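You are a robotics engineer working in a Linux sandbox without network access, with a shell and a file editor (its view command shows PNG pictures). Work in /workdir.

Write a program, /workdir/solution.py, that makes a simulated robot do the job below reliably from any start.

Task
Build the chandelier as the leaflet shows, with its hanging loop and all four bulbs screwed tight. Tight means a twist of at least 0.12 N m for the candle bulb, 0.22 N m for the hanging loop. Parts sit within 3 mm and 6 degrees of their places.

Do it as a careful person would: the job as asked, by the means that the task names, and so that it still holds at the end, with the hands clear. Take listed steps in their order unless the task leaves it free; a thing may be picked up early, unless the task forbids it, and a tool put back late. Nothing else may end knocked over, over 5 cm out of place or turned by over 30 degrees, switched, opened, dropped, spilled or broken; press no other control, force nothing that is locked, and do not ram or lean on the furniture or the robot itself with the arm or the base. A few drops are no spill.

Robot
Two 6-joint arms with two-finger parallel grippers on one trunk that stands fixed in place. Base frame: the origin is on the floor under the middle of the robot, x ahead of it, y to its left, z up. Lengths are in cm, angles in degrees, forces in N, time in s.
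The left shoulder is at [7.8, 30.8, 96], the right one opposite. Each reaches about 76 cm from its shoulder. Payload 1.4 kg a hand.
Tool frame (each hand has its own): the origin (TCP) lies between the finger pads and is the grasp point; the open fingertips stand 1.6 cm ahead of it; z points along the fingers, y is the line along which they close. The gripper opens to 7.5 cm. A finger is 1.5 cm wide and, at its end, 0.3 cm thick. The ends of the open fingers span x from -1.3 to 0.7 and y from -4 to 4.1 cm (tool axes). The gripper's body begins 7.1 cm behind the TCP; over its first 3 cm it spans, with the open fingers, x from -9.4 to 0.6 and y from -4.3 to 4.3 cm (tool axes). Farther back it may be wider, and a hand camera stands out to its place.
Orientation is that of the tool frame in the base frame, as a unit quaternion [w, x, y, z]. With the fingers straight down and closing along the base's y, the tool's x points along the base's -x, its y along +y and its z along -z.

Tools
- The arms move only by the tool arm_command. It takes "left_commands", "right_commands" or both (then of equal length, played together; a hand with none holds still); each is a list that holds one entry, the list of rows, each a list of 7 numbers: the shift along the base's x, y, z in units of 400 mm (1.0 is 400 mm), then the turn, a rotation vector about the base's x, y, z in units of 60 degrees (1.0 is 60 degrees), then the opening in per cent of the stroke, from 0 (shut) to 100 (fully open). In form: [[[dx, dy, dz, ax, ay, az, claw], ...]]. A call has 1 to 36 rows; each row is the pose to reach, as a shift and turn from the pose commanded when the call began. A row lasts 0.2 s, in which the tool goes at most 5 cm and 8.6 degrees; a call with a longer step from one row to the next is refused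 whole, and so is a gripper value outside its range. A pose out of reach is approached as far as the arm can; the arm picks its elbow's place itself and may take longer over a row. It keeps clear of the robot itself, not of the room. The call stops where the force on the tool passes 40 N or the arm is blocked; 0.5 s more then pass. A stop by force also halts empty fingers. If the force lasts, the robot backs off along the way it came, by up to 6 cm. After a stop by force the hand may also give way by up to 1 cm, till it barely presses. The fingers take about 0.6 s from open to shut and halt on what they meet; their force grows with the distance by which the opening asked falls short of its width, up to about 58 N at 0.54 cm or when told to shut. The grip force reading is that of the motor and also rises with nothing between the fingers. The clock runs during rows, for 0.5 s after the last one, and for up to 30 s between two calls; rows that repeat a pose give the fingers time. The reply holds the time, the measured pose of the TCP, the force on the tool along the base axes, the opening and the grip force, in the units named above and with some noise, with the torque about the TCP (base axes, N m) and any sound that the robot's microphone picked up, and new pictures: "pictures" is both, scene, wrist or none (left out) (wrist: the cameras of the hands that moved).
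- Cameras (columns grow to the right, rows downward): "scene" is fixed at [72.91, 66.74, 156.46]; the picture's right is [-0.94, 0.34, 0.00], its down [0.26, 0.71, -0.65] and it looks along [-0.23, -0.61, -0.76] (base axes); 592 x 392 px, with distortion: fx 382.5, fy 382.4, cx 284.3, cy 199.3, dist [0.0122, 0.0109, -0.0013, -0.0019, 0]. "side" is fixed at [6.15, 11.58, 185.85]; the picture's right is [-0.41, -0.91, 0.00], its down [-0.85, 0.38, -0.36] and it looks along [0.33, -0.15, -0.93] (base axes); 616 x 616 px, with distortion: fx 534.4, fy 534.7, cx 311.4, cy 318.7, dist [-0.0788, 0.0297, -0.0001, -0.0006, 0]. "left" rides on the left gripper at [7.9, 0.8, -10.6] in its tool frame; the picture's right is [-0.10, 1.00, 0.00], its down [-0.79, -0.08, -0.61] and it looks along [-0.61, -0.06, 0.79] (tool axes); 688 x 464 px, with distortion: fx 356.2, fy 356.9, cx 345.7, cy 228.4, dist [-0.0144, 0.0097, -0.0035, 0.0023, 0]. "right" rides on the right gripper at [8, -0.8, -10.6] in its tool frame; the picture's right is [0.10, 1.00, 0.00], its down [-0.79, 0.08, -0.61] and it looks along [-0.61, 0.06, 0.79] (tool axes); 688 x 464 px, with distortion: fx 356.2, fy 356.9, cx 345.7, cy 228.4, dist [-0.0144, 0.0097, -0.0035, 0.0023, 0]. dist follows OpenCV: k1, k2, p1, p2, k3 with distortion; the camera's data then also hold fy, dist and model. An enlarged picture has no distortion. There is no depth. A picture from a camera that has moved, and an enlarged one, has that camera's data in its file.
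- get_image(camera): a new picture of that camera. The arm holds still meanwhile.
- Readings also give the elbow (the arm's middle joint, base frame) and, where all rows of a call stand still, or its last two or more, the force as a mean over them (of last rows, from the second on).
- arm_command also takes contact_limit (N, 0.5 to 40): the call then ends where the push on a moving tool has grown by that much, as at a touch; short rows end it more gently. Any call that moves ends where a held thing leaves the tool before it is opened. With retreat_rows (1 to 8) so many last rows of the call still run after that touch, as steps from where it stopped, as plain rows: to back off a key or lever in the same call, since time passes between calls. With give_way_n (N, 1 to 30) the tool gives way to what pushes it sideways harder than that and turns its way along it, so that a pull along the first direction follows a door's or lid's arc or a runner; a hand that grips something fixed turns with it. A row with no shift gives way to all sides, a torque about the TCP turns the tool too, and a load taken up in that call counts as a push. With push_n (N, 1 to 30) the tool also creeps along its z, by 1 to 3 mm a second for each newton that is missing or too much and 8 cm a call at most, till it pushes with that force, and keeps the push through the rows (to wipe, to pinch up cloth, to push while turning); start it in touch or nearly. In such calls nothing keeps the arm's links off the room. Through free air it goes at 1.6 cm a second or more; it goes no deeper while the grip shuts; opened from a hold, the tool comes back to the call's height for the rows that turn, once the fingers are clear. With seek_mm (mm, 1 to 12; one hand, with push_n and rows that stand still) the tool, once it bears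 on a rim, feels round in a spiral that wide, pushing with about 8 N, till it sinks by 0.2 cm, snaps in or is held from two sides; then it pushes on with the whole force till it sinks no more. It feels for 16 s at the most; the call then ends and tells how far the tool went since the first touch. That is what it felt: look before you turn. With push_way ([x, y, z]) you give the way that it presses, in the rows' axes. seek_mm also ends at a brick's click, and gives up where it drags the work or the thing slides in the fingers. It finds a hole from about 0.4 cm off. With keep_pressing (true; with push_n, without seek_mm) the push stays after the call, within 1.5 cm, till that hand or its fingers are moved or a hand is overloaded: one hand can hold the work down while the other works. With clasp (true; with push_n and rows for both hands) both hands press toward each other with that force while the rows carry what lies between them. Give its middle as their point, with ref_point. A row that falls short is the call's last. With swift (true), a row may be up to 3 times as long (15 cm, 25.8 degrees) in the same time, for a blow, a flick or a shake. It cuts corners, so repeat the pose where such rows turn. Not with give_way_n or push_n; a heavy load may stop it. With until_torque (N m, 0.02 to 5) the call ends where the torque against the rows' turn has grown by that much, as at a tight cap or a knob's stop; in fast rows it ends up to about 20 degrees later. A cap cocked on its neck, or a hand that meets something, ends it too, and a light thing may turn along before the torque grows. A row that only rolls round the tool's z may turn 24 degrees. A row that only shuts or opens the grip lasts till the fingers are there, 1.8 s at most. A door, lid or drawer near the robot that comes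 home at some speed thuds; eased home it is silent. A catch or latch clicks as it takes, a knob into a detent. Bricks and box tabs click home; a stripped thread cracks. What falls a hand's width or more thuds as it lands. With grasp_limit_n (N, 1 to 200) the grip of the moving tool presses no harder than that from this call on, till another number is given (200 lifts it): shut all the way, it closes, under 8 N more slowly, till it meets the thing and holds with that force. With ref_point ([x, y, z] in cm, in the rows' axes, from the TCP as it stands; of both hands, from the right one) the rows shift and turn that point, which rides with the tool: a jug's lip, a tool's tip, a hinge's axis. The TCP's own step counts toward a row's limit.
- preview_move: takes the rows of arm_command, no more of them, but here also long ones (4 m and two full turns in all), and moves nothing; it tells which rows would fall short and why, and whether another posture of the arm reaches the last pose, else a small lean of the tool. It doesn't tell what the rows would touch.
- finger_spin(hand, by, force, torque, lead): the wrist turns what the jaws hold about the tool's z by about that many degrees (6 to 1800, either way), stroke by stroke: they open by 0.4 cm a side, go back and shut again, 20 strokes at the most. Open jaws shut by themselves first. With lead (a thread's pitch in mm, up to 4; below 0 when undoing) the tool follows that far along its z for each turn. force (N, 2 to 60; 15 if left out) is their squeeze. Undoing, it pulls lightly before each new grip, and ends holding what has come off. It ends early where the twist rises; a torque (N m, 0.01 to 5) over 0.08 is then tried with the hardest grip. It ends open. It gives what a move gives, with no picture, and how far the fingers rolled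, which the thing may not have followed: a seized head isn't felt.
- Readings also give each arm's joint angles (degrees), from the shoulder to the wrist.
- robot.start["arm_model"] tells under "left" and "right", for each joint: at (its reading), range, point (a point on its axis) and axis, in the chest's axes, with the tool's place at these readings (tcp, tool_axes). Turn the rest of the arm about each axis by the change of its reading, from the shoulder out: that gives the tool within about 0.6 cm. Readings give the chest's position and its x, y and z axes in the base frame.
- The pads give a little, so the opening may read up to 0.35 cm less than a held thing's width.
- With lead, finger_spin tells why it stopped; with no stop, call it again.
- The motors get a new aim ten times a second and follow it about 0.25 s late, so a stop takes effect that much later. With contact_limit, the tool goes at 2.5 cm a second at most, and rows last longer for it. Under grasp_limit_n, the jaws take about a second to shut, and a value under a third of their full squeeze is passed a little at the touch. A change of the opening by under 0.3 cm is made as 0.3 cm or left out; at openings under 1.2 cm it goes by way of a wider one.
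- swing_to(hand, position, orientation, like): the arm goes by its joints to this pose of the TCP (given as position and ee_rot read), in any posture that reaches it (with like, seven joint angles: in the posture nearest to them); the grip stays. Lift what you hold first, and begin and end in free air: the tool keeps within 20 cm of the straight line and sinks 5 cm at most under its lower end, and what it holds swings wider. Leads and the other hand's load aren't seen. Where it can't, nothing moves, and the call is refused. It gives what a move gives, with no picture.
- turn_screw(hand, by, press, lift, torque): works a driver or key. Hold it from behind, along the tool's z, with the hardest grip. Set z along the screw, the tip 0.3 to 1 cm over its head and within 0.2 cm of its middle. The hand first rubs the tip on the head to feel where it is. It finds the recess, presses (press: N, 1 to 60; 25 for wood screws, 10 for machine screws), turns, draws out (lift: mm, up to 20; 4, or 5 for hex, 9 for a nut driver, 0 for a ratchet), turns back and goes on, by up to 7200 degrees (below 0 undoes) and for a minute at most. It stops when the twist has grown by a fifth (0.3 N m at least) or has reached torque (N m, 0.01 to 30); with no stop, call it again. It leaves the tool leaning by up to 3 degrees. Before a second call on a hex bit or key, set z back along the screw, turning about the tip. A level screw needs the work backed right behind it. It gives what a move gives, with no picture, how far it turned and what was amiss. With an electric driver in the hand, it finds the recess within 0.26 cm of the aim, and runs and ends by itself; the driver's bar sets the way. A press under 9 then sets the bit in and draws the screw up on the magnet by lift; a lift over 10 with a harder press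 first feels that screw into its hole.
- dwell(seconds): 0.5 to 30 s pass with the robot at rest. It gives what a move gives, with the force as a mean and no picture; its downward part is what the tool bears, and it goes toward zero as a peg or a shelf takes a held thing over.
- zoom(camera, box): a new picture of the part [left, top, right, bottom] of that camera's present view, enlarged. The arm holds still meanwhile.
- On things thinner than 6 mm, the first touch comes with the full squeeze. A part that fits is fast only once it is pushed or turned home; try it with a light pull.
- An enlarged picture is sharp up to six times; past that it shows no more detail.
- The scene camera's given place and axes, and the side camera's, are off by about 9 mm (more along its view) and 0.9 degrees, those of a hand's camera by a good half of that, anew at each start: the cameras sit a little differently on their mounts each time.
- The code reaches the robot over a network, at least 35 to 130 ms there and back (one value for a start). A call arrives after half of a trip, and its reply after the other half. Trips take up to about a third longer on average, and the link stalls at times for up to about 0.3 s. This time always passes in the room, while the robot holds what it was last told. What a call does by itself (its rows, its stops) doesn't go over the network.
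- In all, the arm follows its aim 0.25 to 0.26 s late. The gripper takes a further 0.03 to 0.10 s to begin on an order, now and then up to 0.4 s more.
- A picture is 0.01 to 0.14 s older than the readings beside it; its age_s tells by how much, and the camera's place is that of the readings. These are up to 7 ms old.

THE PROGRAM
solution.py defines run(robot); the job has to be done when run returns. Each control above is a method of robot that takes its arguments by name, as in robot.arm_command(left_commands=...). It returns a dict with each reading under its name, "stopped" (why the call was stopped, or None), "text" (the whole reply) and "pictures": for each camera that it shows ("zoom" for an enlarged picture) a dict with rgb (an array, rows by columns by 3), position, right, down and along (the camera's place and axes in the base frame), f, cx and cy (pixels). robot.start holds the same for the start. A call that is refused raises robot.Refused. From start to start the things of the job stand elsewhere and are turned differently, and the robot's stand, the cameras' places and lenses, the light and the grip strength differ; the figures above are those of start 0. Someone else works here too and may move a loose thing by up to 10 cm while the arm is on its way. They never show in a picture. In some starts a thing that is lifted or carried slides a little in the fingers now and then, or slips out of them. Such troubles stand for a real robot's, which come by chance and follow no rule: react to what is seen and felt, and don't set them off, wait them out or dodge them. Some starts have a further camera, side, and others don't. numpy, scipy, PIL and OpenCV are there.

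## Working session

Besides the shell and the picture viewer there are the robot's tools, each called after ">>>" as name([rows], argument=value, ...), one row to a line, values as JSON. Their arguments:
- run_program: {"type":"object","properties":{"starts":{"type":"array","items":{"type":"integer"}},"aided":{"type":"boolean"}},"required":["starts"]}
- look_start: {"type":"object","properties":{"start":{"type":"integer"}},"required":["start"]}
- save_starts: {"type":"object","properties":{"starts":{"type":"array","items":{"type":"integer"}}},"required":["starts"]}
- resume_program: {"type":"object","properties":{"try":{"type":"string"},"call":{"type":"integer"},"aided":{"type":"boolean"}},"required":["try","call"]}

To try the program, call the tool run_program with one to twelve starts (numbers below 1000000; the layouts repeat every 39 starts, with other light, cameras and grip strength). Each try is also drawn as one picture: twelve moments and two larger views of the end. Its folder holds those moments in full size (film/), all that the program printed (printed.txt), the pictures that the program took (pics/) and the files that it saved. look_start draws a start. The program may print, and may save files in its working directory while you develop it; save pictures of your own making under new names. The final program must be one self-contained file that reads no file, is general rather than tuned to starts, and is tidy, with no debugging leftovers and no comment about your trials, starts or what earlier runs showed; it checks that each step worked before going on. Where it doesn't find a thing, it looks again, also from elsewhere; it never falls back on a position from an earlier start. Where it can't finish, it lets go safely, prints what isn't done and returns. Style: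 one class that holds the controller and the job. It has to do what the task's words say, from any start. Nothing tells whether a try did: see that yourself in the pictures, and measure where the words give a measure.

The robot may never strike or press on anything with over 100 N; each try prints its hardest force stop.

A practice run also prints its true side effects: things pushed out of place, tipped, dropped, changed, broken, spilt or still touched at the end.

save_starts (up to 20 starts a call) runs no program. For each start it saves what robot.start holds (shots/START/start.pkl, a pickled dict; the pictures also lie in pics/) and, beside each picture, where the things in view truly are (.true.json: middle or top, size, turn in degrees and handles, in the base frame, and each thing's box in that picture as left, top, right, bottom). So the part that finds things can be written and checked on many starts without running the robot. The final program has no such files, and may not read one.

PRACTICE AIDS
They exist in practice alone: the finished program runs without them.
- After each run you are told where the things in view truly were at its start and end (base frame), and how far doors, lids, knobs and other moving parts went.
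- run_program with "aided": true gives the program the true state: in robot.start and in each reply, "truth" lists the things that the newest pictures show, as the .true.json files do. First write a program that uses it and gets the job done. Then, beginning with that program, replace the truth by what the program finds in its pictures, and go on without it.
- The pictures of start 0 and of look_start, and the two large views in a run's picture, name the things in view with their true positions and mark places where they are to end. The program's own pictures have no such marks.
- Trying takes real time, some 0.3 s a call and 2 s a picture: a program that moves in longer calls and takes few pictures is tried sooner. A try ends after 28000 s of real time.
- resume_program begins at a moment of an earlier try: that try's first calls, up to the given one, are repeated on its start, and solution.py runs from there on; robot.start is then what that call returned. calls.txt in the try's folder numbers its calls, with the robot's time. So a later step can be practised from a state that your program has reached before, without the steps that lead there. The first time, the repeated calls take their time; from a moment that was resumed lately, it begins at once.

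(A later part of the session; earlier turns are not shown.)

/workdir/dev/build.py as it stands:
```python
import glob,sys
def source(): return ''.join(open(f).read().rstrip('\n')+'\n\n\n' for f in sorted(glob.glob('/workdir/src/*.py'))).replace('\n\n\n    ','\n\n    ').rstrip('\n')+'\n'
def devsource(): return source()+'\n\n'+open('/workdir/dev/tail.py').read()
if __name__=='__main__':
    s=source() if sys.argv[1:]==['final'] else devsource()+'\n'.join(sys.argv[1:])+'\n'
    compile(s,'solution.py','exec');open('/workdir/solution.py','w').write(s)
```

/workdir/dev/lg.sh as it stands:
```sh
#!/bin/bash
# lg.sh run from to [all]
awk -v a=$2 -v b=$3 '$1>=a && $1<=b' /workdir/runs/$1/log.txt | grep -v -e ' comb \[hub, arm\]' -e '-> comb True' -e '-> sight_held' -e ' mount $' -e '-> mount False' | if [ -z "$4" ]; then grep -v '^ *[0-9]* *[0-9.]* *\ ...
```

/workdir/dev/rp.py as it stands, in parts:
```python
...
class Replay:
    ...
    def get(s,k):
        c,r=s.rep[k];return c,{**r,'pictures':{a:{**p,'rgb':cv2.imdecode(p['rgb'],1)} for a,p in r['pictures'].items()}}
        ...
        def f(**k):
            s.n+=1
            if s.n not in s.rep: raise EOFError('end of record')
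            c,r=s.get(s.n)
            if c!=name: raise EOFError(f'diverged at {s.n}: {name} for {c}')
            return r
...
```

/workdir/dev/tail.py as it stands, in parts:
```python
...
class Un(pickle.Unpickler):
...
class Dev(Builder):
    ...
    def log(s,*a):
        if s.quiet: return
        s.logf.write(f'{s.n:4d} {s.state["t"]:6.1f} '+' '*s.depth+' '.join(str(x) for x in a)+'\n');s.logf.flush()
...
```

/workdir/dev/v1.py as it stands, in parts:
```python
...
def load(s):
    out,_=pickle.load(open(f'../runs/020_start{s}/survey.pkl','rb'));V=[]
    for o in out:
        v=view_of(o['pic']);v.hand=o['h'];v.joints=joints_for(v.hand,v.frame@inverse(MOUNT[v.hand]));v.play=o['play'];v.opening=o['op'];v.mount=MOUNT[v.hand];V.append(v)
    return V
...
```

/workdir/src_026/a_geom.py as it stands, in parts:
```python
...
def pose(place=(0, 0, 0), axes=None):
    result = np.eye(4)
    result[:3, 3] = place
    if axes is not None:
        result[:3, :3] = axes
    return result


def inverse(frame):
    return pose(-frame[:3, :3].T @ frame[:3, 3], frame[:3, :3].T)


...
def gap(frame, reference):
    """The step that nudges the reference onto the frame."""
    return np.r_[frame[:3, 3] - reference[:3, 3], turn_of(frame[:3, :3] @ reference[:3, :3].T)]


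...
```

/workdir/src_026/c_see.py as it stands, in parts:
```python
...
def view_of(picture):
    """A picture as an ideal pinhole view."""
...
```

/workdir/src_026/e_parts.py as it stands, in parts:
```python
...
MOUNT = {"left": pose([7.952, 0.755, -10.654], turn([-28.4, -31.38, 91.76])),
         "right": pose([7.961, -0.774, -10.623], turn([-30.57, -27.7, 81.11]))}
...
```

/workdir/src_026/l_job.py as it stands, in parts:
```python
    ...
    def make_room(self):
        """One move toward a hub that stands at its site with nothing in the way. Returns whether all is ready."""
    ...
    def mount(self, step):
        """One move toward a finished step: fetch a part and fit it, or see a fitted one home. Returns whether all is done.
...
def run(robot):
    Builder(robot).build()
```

View /tmp/a.png

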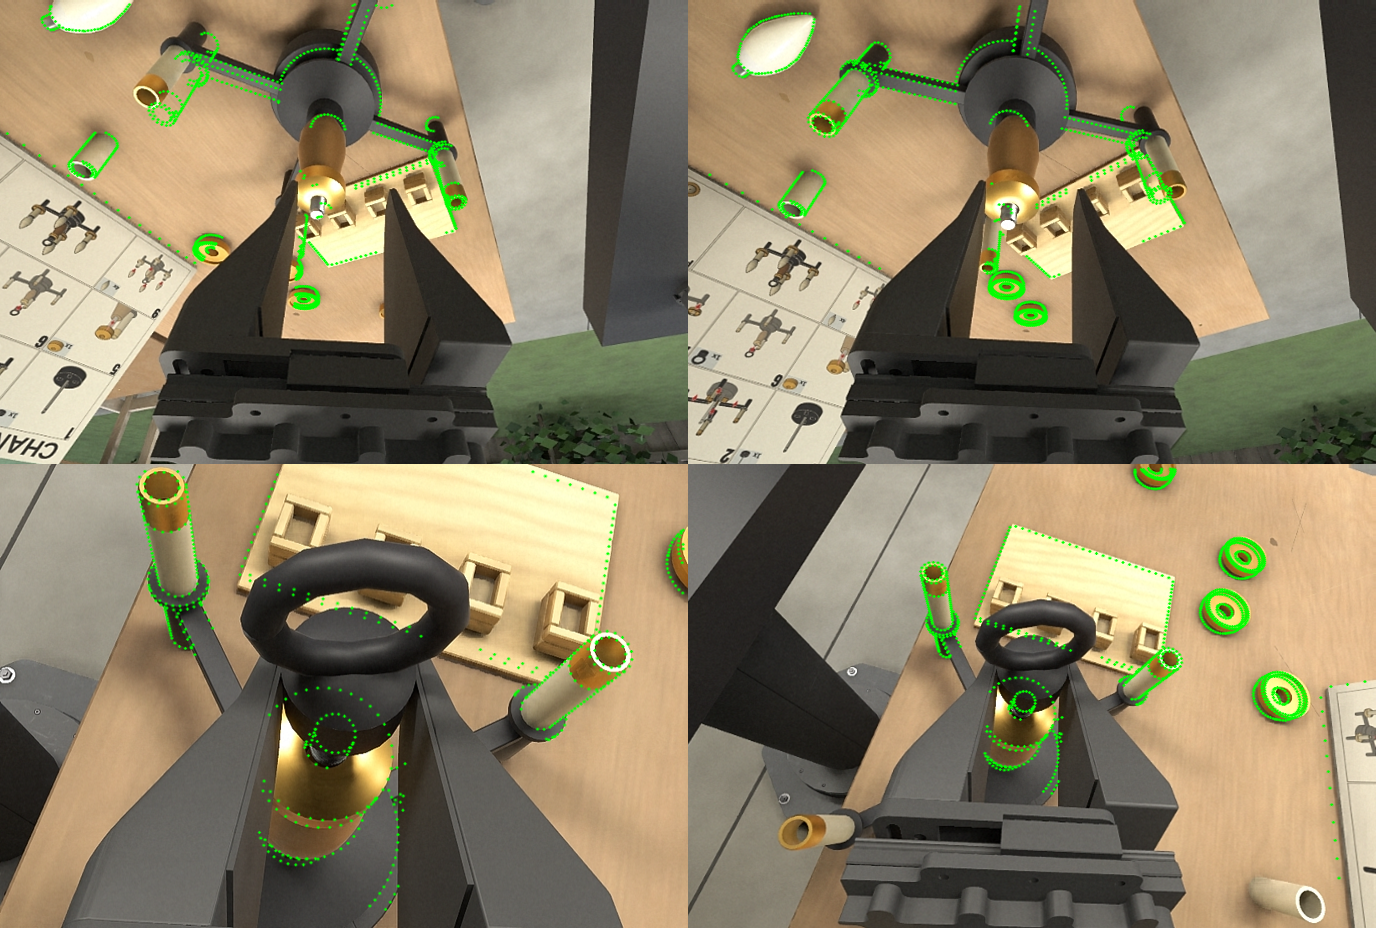

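```bash
cd /workdir/dev; python - <<'E'
from rp import *
import re
for d in sorted(glob.glob('/workdir/runs/02[56]_start*')):
    fs=sorted(glob.glob(d+'/state_00*make_room.pkl'))
    if not fs: continue
    st=Un(open(fs[0],'rb')).load();run=d.split('/')[-1]
    held={'l':[],'r':[]};hand=None;first=False
    for l in open(d+'/log.txt'):
        w=l.split()
        if len(w)>3 and w[2]=='.': hand=w[3]
        if len(w)>2 and w[2]=='take': first=True
        if 'fit sight_held' in l and first: held[hand].append([float(x) for x in re.findall(r'-?\d+\.\d*',l.split('[')[1])][:3]);first=False
    print(run.ljust(12),*[f"{h[0]} {a.errors[15:18]} held {np.median(held[h[0]],0) if held[h[0]] else None}" for h,a in st['arms'].items()])
R=Replay('026_start8',0);c,r=R.get(458);v=view_of(r['pictures']['right']);w,x,y,z=r['right_ee_rot']
T=pose(r['right_position'],Rotation.from_quat([x,y,z,w]).as_matrix());print(gap(inverse(T)@v.frame,MOUNT['right']),{k:v for k,v in r['pictures']['right'].items() if k!='rgb'})
E
```

```text
025_start0   l [-0.74 -0.11 -0.03] held [-0.06 -0.04 -0.1 ] r [-0.02 -0.62  0.41] held [-0.1  -0.02 -0.16]
025_start1   l [-0.04  0.31 -0.39] held [ 0.   -0.01 -0.17] r [-0.7   0.05  0.19] held [0.02 0.04 0.04]
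025_start13  l [-0.27  0.39 -0.06] held [ 0.07 -0.07 -0.12] r [ 0.24 -0.03 -0.7 ] held [ 0.24  0.01 -0.24]
025_start2   l [-0.35  0.17  0.36] held [ 0.02 -0.04 -0.17] r [ 0.23 -0.29 -0.86] held [-0.12 -0.01 -0.21]
025_start3   l [ 0.73  0.15 -0.55] held [-0.02 -0.01 -0.2 ] r [ 0.42  0.11 -0.02] held [-0.08  0.01 -0.05]
025_start5   l [ 0.36  0.63 -0.22] held [ 0.   -0.06 -0.1 ] r [-0.31  0.11 -0.45] held [-0.01  0.02 -0.15]
025_start8   l [-0.12 -0.28 -0.4 ] held [-0.01 -0.07 -0.22] r [ 0.6  -0.01 -1.43] held [-0.05  0.03 -0.12]
025_start9   l [ 0.26 -0.15 -0.31] held [-0.01 -0.04 -0.14] r [-0.65 -0.13  0.18] held [-0.08  0.07 -0.18]
026_start0   l [-0.73 -0.12 -0.03] held [-0.06 -0.04 -0.09] r [ 0.  -0.6  0.4] held [-0.1  -0.01 -0.15]
026_start11  l [-0.54  0.38 -0.42] held [-0.04 -0.04 -0.14] r [-0.06  0.24 -0.41] held [-0.19 -0.02 -0.19]
026_start13  l [-0.3   0.4  -0.08] held [ 0.07 -0.09 -0.11] r [ 0.27 -0.01 -0.69] held [ 0.03  0.04 -0.16]
026_start16  l [-0.08 -0.07 -0.67] held [-0.11  0.   -0.07] r [ 0.16  0.13 -0.19] held [-0.16  0.03 -0.21]
026_start2   l [-0.36  0.17  0.37] held [-0.11 -0.04 -0.17] r [ 0.22 -0.29 -0.86] held [-0.08  0.01 -0.15]
026_start6   l [-0.39 -0.35 -0.21] held [-0.15  0.   -0.14] r [ 0.02  0.3  -0.08] held [-0.08  0.01 -0.08]
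026_start7   l [-0.04  0.37  0.77] held [-0.09 -0.04 -0.15] r [ 0.13  0.09 -0.25] held [-0.05  0.06 -0.09]
026_start8   l [-0.12 -0.3  -0.46] held [ 0.06 -0.05 -0.17] r [ 0.62  0.   -1.47] held [ 0.03  0.04 -0.21]Traceback (most recent call last):
  File "<stdin>", line 14, in <module>
KeyError: 'right_ee_rot'
```

```bash
cd /workdir/dev; python - <<'E'
from rp import *
for run in('026_start8','026_start2','025_start1'):
  print(run,[f"{f[-14:-10]}:{np.linalg.norm(Un(open(f,'rb')).load()['hub'].frame[:3,0])-1:.0e}" for f in sorted(glob.glob(f'/workdir/runs/{run}/state_0*mount.pkl'))])
E
W=160 ./lg.sh 026_start13 262 294 | grep -v -e aim_at -e 'fit sight' | head -40
```

```text
026_start8 ['0054:-1e-16', '0077:-9e-16', '0099:-7e-15', '0121:-5e-14', '0142:-4e-13', '0163:-3e-12', '0198:-1e-10', '0223:-8e-10', '0295:-9e-07', '0329:-3e-05', '0342:-3e-05', '0406:-1e-02', '0454:-1e-02', '0462:-1e-02']
026_start2 ['0109:0e+00', '0129:1e-15', '0149:8e-15', '0169:8e-15', '0191:7e-14', '0216:5e-13', '0238:4e-12', '0259:3e-11', '0279:3e-10', '0349:2e-09', '0408:2e-08', '0476:1e-07']
025_start1 ['0096:-1e-16', '0119:0e+00', '0139:-2e-16', '0163:-2e-16', '0188:-1e-15', '0197:-1e-15', '0214:-1e-15', '0242:-2e-14', '0263:-2e-13', '0269:-2e-13', '0271:-2e-13']
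 262 579.2 finish
 262 579.2 inspect
 263 579.2 fit height_of .66 share .83 [-.06 .04 .07 .15 -.33 .01]
 263 579.2 -> height_of .07 
 263 579.2 -> inspect .07 cpu .5
 264 581.6 -> mount True cpu 2.1
 264 581.6 mount
 264 581.6 -> choose {cost=1.75 item=collar@[44.71 -22.48 74.8] seat=seat:collar0 hand=right grasp=<[-.22 -.13 2.07] tilt 15 yaw -150> opening=6.00 drop=0.40 ya
 264 581.6 take
 266 585.6 -> sight_loose True collar@[44.78 -22.42 74.84] .8 
 269 591.2 -> grip 3.46 
 270 593.3 ! stopped in row 5 (right hand): the held thing left the tool; the commanded pose is now the measured one stopped in row 5 (right hand): the held thi
 270 593.3 -> take SETBACK the right arm was stopped: stopped in row 5 (right hand): the held thing 
 270 593.3 -> mount SETBACK the right arm was stopped: stopped in row 5 (right hand): the held thing 
 270 593.3 PRINT Setback: the right arm was stopped: stopped in row 5 (right hand): the held thing left the tool; the commanded pose is now the measured one.
 271 594.2 -> grip .00 
 271 594.2 comb [brass collar] [44.94 -22.25 78.91] True
 273 596.8 mount
 273 596.8 -> choose {cost=2.29 item=collar@[44.87 -22.31 74.8] seat=seat:collar0 hand=right grasp=<[-.22 -.13 2.07] tilt 15 yaw -150> opening=6.00 drop=0.40 ya
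 273 596.8 take
 275 599.9 -> sight_loose True collar@[44.77 -22.19 74.8] .82 
 278 605.2 -> grip 3.42 
 279 607.0 insert
 280 610.6 feel_in
 287 617.3 tip [.14 -.24 .11]
 288 621.2 tip [-.17 -.13 -.77]
 288 621.2 -> feel_in <[31.43 -4.7 89.45] tilt 0 yaw 45> cpu 1.3
 288 621.2 lower
 289 622.8 tip [-.03 -.11 -.08]
 289 622.8 tip [-.03 -.11 -.08]
 289 622.8 tip [-.03 -.11 -.08]
 289 622.8 -> lower True 
 291 624.7 -> grip 4.82 
 292 626.6 finish
 292 626.6 inspect
 293 626.6 fit height_of .72 share .88 [-.06 -.01 -.09 -.03 -.44 -.1]
 293 626.6 -> height_of -.09 
 293 626.6 -> inspect -.09 
 293 626.6 -> mount True cpu 2.2
 293 626.6 mount
```

```bash
cd /workdir; ls; wc -l src/*; cat src/a_geom.py src/e_parts.py
```

```text
dev
pics
runs
shots
solution.py
src
src_025
src_026
src_old
start0
    84 src/a_geom.py
   183 src/b_shape.py
   215 src/c_see.py
   127 src/d_arm.py
   175 src/e_parts.py
   271 src/f_map.py
   125 src/g_room.py
   170 src/h_control.py
   212 src/i_look.py
   219 src/j_plan.py
   239 src/k_skills.py
   140 src/l_job.py
  2160 total
import functools
import itertools
from types import SimpleNamespace as Record

import cv2
import numpy as np
from scipy.optimize import linear_sum_assignment
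from scipy.spatial import ConvexHull
from scipy.spatial.transform import Rotation

# ---------------------------------------------------------------- poses

X, Y, Z = np.eye(3)
DOWN = np.diag([-1.0, 1.0, -1.0])


def turn(vector):
    """Rotation matrix of a rotation vector in degrees."""
    return cv2.Rodrigues(np.radians(np.asarray(vector, float)))[0]


def turn_of(matrix):
    """Rotation vector in degrees of a rotation matrix."""
    return np.degrees(Rotation.from_matrix(matrix[:3, :3]).as_rotvec())


def pose(place=(0, 0, 0), axes=None):
    result = np.eye(4)
    result[:3, 3] = place
    if axes is not None:
        result[:3, :3] = axes
    return result


def inverse(frame):
    return pose(-frame[:3, :3].T @ frame[:3, 3], frame[:3, :3].T)


def carry(frame, points):
    return np.asarray(points, float) @ frame[:3, :3].T + frame[:3, 3]


def nudge(frame, step):
    """Shift a frame by step[:3] and turn it about its own origin by step[3:], both in outer axes."""
    return pose(frame[:3, 3] + step[:3], turn(step[3:]) @ frame[:3, :3])


def raised(frames, height):
    return pose(height * Z) @ frames


def spun(frame, point, angle):
    """A frame turned about the vertical through a point."""
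    return pose(point, turn(Z * angle)) @ pose(-np.asarray(point)) @ frame


def gap(frame, reference):
    """The step that nudges the reference onto the frame."""
    return np.r_[frame[:3, 3] - reference[:3, 3], turn_of(frame[:3, :3] @ reference[:3, :3].T)]


def length(vector):
    return float(np.linalg.norm(vector))


def unit(vectors):
    vectors = np.asarray(vectors, float)
    return vectors / np.maximum(np.linalg.norm(vectors, axis=-1, keepdims=True), 1e-12)


def heading(vector):
    return float(np.degrees(np.arctan2(vector[1], vector[0])))


def wrap(angle, period=360.0):
    return (angle + period / 2) % period - period / 2


def swing(start, end):
    """The least rotation that takes one direction to another."""
    axis = np.cross(start, end)
    return turn(unit(axis) * np.degrees(np.arctan2(length(axis), np.dot(start, end))))


# ---------------------------------------------------------------- the kit

TABLE = 74.0
ON_TABLE = (1.0, 1.0, 0.01, 0.02, 0.02, 10.0)
IN_HAND = (0.3, 0.1, 0.3, 1.5, 6.0, 2.0)
HUB_TOP, STEM_TOP, SLOT_AT = 3.56, 18.4, 3.0
TUBE_AT, TUBE_TOP, TENON_FOOT = 9.6, 12.2, 1.5
RACK_TOP, RACK_PITCH, BLOCK_TOP, BLOCK_HOLE_AT = 0.6, 5.2, 1.9, 3.2
PIN, PITCH = 1.39, 0.26
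RACK_PLACES = [pose([0, (k - 1.5) * RACK_PITCH, RACK_TOP]) for k in range(4)]
BLOCK_HOLES = [pose(turn(Z * 90 * k) @ (X + Y) * BLOCK_HOLE_AT) for k in range(4)]


def lying(along, height, dip, roll=0.0):
    """The rest of a part on its side: the point along its axis lies at this height and the axis dips toward x."""
    return pose(height * Z, turn(Y * (90 + dip)) @ turn(Z * roll)) @ pose(-along * Z)


def upturned(height):
    return pose(height * Z, turn(X * 180))


def kind(name, count, shape, rests, period=0, grips=(), squeeze=40, weight=0.0, tip=(0, 0, 0), peg=False, fallen=(),
         tone=(0.0, 9.0), yaws=None, wide=0.0):
    """A sort of thing. It looks the same when turned about its z by the period, or by any angle if that is 0.

    It is found in one of its rests, or in a fallen one after a mishap. A grip is the point on an upright axis
    where the pads meet it, how far ahead of the TCP that lies, and its width there. Squeeze and weight are in N.
    The tip is the middle of the face that meets its seat first: the end of a peg, or else the mouth of a bore.
    The tone bounds its lightness as a share of the table's, and the yaws how it may be turned.
    It is given as wide if it is wider above its grip.
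    """
    return Record(name=name, count=count, shape=shape, rests=rests, period=period, grips=grips, squeeze=squeeze,
                  weight=weight, tip=np.array(tip, float), peg=peg, fallen=list(fallen), tone=tone, yaws=yaws,
                  wide=wide, grasps=None)


def hub_shape():
    corners = [(SLOT_AT + 1.03 * a, 0.63 * b, HUB_TOP) for a, b in ((-1, -1), (1, -1), (1, 1), (-1, 1))]
    slot = [line(corners[k - 1], corners[k], Z, 8 if k % 2 else 5) for k in range(4)]
    return union(lathe([(0, 0), (5.17, 0), (5.17, HUB_TOP), (0, HUB_TOP)], [1, 2]),
                 lathe([(0, HUB_TOP), (0.49, HUB_TOP), (0.49, STEM_TOP - 1.2), (0.49, STEM_TOP - 0.6), (0.49, STEM_TOP),
                        (0, STEM_TOP)], []), marks(ring(0.49, STEM_TOP, 20)),
                 *[marks(*slot, frame=pose(axes=turn(Z * 90 * k))) for k in range(4)])


def arm_shape():
    tube = pose(TUBE_AT * X)
    profile = [(0, 0), (0.88, 0), (0.88, 5.17), (1.35, 5.17), (1.35, 5.57), (0.88, 5.57), (0.88, TUBE_TOP),
               (0.62, TUBE_TOP), (0.62, 10.9), (0, 10.9)]
    return union(lathe(profile, [1, 3, 4, 5, 6, 7], tube), marks(ring(0.88, 10.6), frame=tube),
                 box((-0.95, -0.575, 3.65), (TUBE_AT, 0.575, 4.75)), box((-1.0, -0.57, TENON_FOOT), (1.0, 0.57, 3.65)))


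def loop_shape():
    angles = np.radians(np.arange(15, 360, 30))
    return union(lathe([(0.55, 0), (1.36, 0), (1.36, 2.0), (0, 2.0), (0, 1.3), (0.55, 1.3)], [0, 1, 2]),
                 lathe(np.c_[1.68 + 0.37 * np.cos(angles), 0.37 * np.sin(angles)], [], pose(3.58 * Z, turn(X * 90))))


def block_shape():
    hole = ring(0.67, BLOCK_TOP)
    hole[:, 6:9] = Z
    return union(box((-5.5, -5.5, 0), (5.5, 5.5, BLOCK_TOP)), *[marks(hole, frame=place) for place in BLOCK_HOLES])


def rack_shape():
    pockets = [hull(list(itertools.product((-1.8, 1.8), (y - 1.4, y + 1.4), (0, 3.0))))
               for y in (np.arange(4) - 1.5) * RACK_PITCH]
    return union(box((-2.5, -10.3, 0), (10.8, 10.3, RACK_TOP)), *pockets)


def round_shape(profile, creases):
    return union(lathe(profile, creases))


STANDING = [np.eye(4)]
HUB = kind("hub", 1, hub_shape(), STANDING, 90, [((0, 0, z), 0.0, 0.98) for z in (13.5, 16.0, 9.0)], 200)
ARM = kind("arm", 4, arm_shape(), [pose(RACK_TOP * Z - 5 * X)], 360,
           [((TUBE_AT, 0, 10.2), 0.0, 1.76), ((TUBE_AT, 0, 11.0), 0.3, 1.76)], 200, 1.3, TENON_FOOT * Z, True,
           [lying(5.4, 1.1, 0.0, roll) for roll in (90, -90)])
COVER = kind("hub cover", 1,
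             round_shape([(0.57, 0), (4.39, 0), (4.39, 0.39), (1.6, 1.3), (1.6, 3.0), (0.57, 3.0)], [1, 2, 3, 4, 5]),
             STANDING, 0, [((0, 0, 2.4), 0.7, 3.2)], weight=1.0)
COLUMN = kind("oak column", 1,
              round_shape([(0.57, 0), (1.21, 0), (1.74, 1.46), (2.0, 2.92), (1.61, 5.36), (1.2, 7.8), (0.57, 7.8)],
                          [0, 1, 5, 6]),
              STANDING, 0, [((0, 0, 2.92), 0.2, 4.0)], weight=0.4, fallen=[lying(2.92, 2.0, 9.0)])
COLLAR = kind("brass collar", 1, round_shape([(0.57, 0), (1.8, 0), (1.8, 1.09), (0.9, 1.6), (0.57, 1.6)], [0, 1, 2, 4]),
              STANDING, 0, [((0, 0, 0.9), 0.9, 3.6), ((0, 0, 1.1), 1.0, 3.6)], weight=0.4)
LOOP = kind("hanging loop", 1, loop_shape(), [lying(2.5, 1.11, 15.7, 90.0)], 180, [((0, 0, 0.85), 0.5, 2.72)],
            weight=0.4, fallen=STANDING, tone=(0.0, 0.58), wide=4.1)
CUP = kind("candle cup", 4,
           round_shape([(0.97, 0), (2.32, 0), (2.65, 0.75), (2.65, 1.7), (2.34, 1.7), (2.34, 1.2), (0.97, 1.2)],
                       [0, 1, 3, 4, 5, 6]),
           STANDING, 0, [((0, 0, 1.3), 0.7, 5.3)], weight=0.4)
SLEEVE = kind("candle sleeve", 4, round_shape([(0.97, 0), (1.25, 0), (1.25, 5.2), (0.97, 5.2)], [0, 1, 2, 3]),
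              STANDING, 0, [((0, 0, 3.0), 0.0, 2.5)], 20, 0.1, fallen=[lying(2.6, 1.25, 0.0)])
BULB = kind("candle bulb", 4,
            round_shape([(0, 0), (0.5, 0), (0.5, PIN), (0.9, PIN), (1.455, 2.78), (1.67, 4.0), (1.62, 5.2), (1.31, 6.5),
                         (0.77, 8.0), (0.15, 9.1), (0, 9.1)], [1, 2, 3]),
            [lying(4.5, 1.64, 2.6)], 0, [((0, 0, 4.4), 0.4, 3.34), ((0, 0, 4.4), 0.9, 3.34)], 25, 0.25, peg=True,
            tone=(0.7, 9.0))
BLOCK = kind("bulb block", 1, block_shape(), STANDING, 90)
RACK = kind("rack", 1, rack_shape(), STANDING, 360)
FULL_RACK = kind("rack of arms", 1, union(RACK.shape, *[moved(ARM.shape, place) for place in RACK_PLACES]),
                 [pose(-5 * X)], 360)
LEAFLET = kind("leaflet", 1, union(box((0, -21.1, 0), (0.3, 21.1, 31.4), 1.5)), [pose(0.2 * Z, turn(Y * 30))], 360,
               yaws=(-16, 16))
AT_START = (HUB, FULL_RACK, COVER, COLUMN, COLLAR, LOOP, CUP, SLEEVE, BULB, BLOCK)


def seat(sort, base, frame, mouth, drops=(), twist=0.0):
    """A part's place in the frame of its base, which is the hub or the part on another seat.

    The part first meets the base when it is higher by the mouth. It is let go at one of the drops above its place,
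    or, with a twist (N m) to reach, where its thread begins."""
    return Record(kind=sort, base=base, frame=frame, mouth=mouth, drops=drops or (mouth - 0.5,), twist=twist,
                  part=None, effort=0.0, tries=0, done=False)


def leaflet_steps():
    """The seats in the leaflet's order, step by step."""
    def on_stem(sort, height, *more):
        return [seat(sort, None, pose(height * Z), STEM_TOP - height, *more)]

    def on_tubes(sort, height, *more):
        return [seat(sort, arm, pose([TUBE_AT, 0, height]), TUBE_TOP - height, *more) for arm in arms]

    arms = [seat(ARM, None, pose(axes=turn(Z * 90 * k)) @ pose(SLOT_AT * X), HUB_TOP - TENON_FOOT, (0.0,)) for k in range(4)]
    return [arms, on_stem(COVER, 4.75, (0.8, 2.6, 4.4)), on_stem(COLUMN, 7.75, (0.5, 2.2)), on_stem(COLLAR, 15.55, (0.4,)),
            on_stem(LOOP, 17.15, (), 0.22), on_tubes(CUP, 5.57, (0.5, 1.8)), on_tubes(SLEEVE, 6.77, (0.5, 1.8)),
            on_tubes(BULB, TUBE_TOP - 1.36, (), 0.12)]


def thing(sort, frame, holder=None):
    """A thing of a kind: loose, standing in a holder, or on a seat of the chandelier."""
    return Record(kind=sort, shape=sort.shape, frame=frame, holder=holder, seat=None, rating=0.0, sightings=0.0)


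def middle_of(item):
    return carry(item.frame, item.shape.middle)


def overlap(one, other):
    """How deep two things lie in each other; below zero, about how far they are apart."""
    apart = length(middle_of(one) - middle_of(other)) - one.shape.radius - other.shape.radius
    if apart > FIELD_REACH or one.holder is other or other.holder is one:
        return -FIELD_REACH
    return -min(distance_to(b.shape, carry(inverse(b.frame) @ a.frame, np.vstack([a.shape.skin, a.shape.middle]))).min()
                for a, b in ((one, other), (other, one)))


def is_upright(frame):
    return abs(frame[2, 2]) > 0.95


def is_round(sort, frame):
    """Whether turning the thing about the vertical changes nothing."""
    return not sort.period and is_upright(frame)


# ---------------------------------------------------------------- the hands

MOUNT = {"left": pose([7.952, 0.755, -10.654], turn([-28.4, -31.38, 91.76])),
         "right": pose([7.961, -0.774, -10.623], turn([-30.57, -27.7, 81.11]))}


def hand_shape(opening):
    """What the hand hides from its own camera."""
    finger = np.array([(-0.8, 0, 1.7), (0.9, 0, 1.7), (0.9, 0.7, 1.7), (-0.8, 0.7, 1.7), (0.9, 0, -7), (0.9, 3.3, -7),
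                       (-9.5, 0, -5.3), (-9.5, 3, -5.3), (0.9, 1.2, -1.3)]) + (opening / 2 - 0.15) * Y
    return union(hull(finger), hull(finger * (1, -1, 1)), hull(list(itertools.product((-9.6, 0.8), (-7, 7), (-6.3, -12)))))
```

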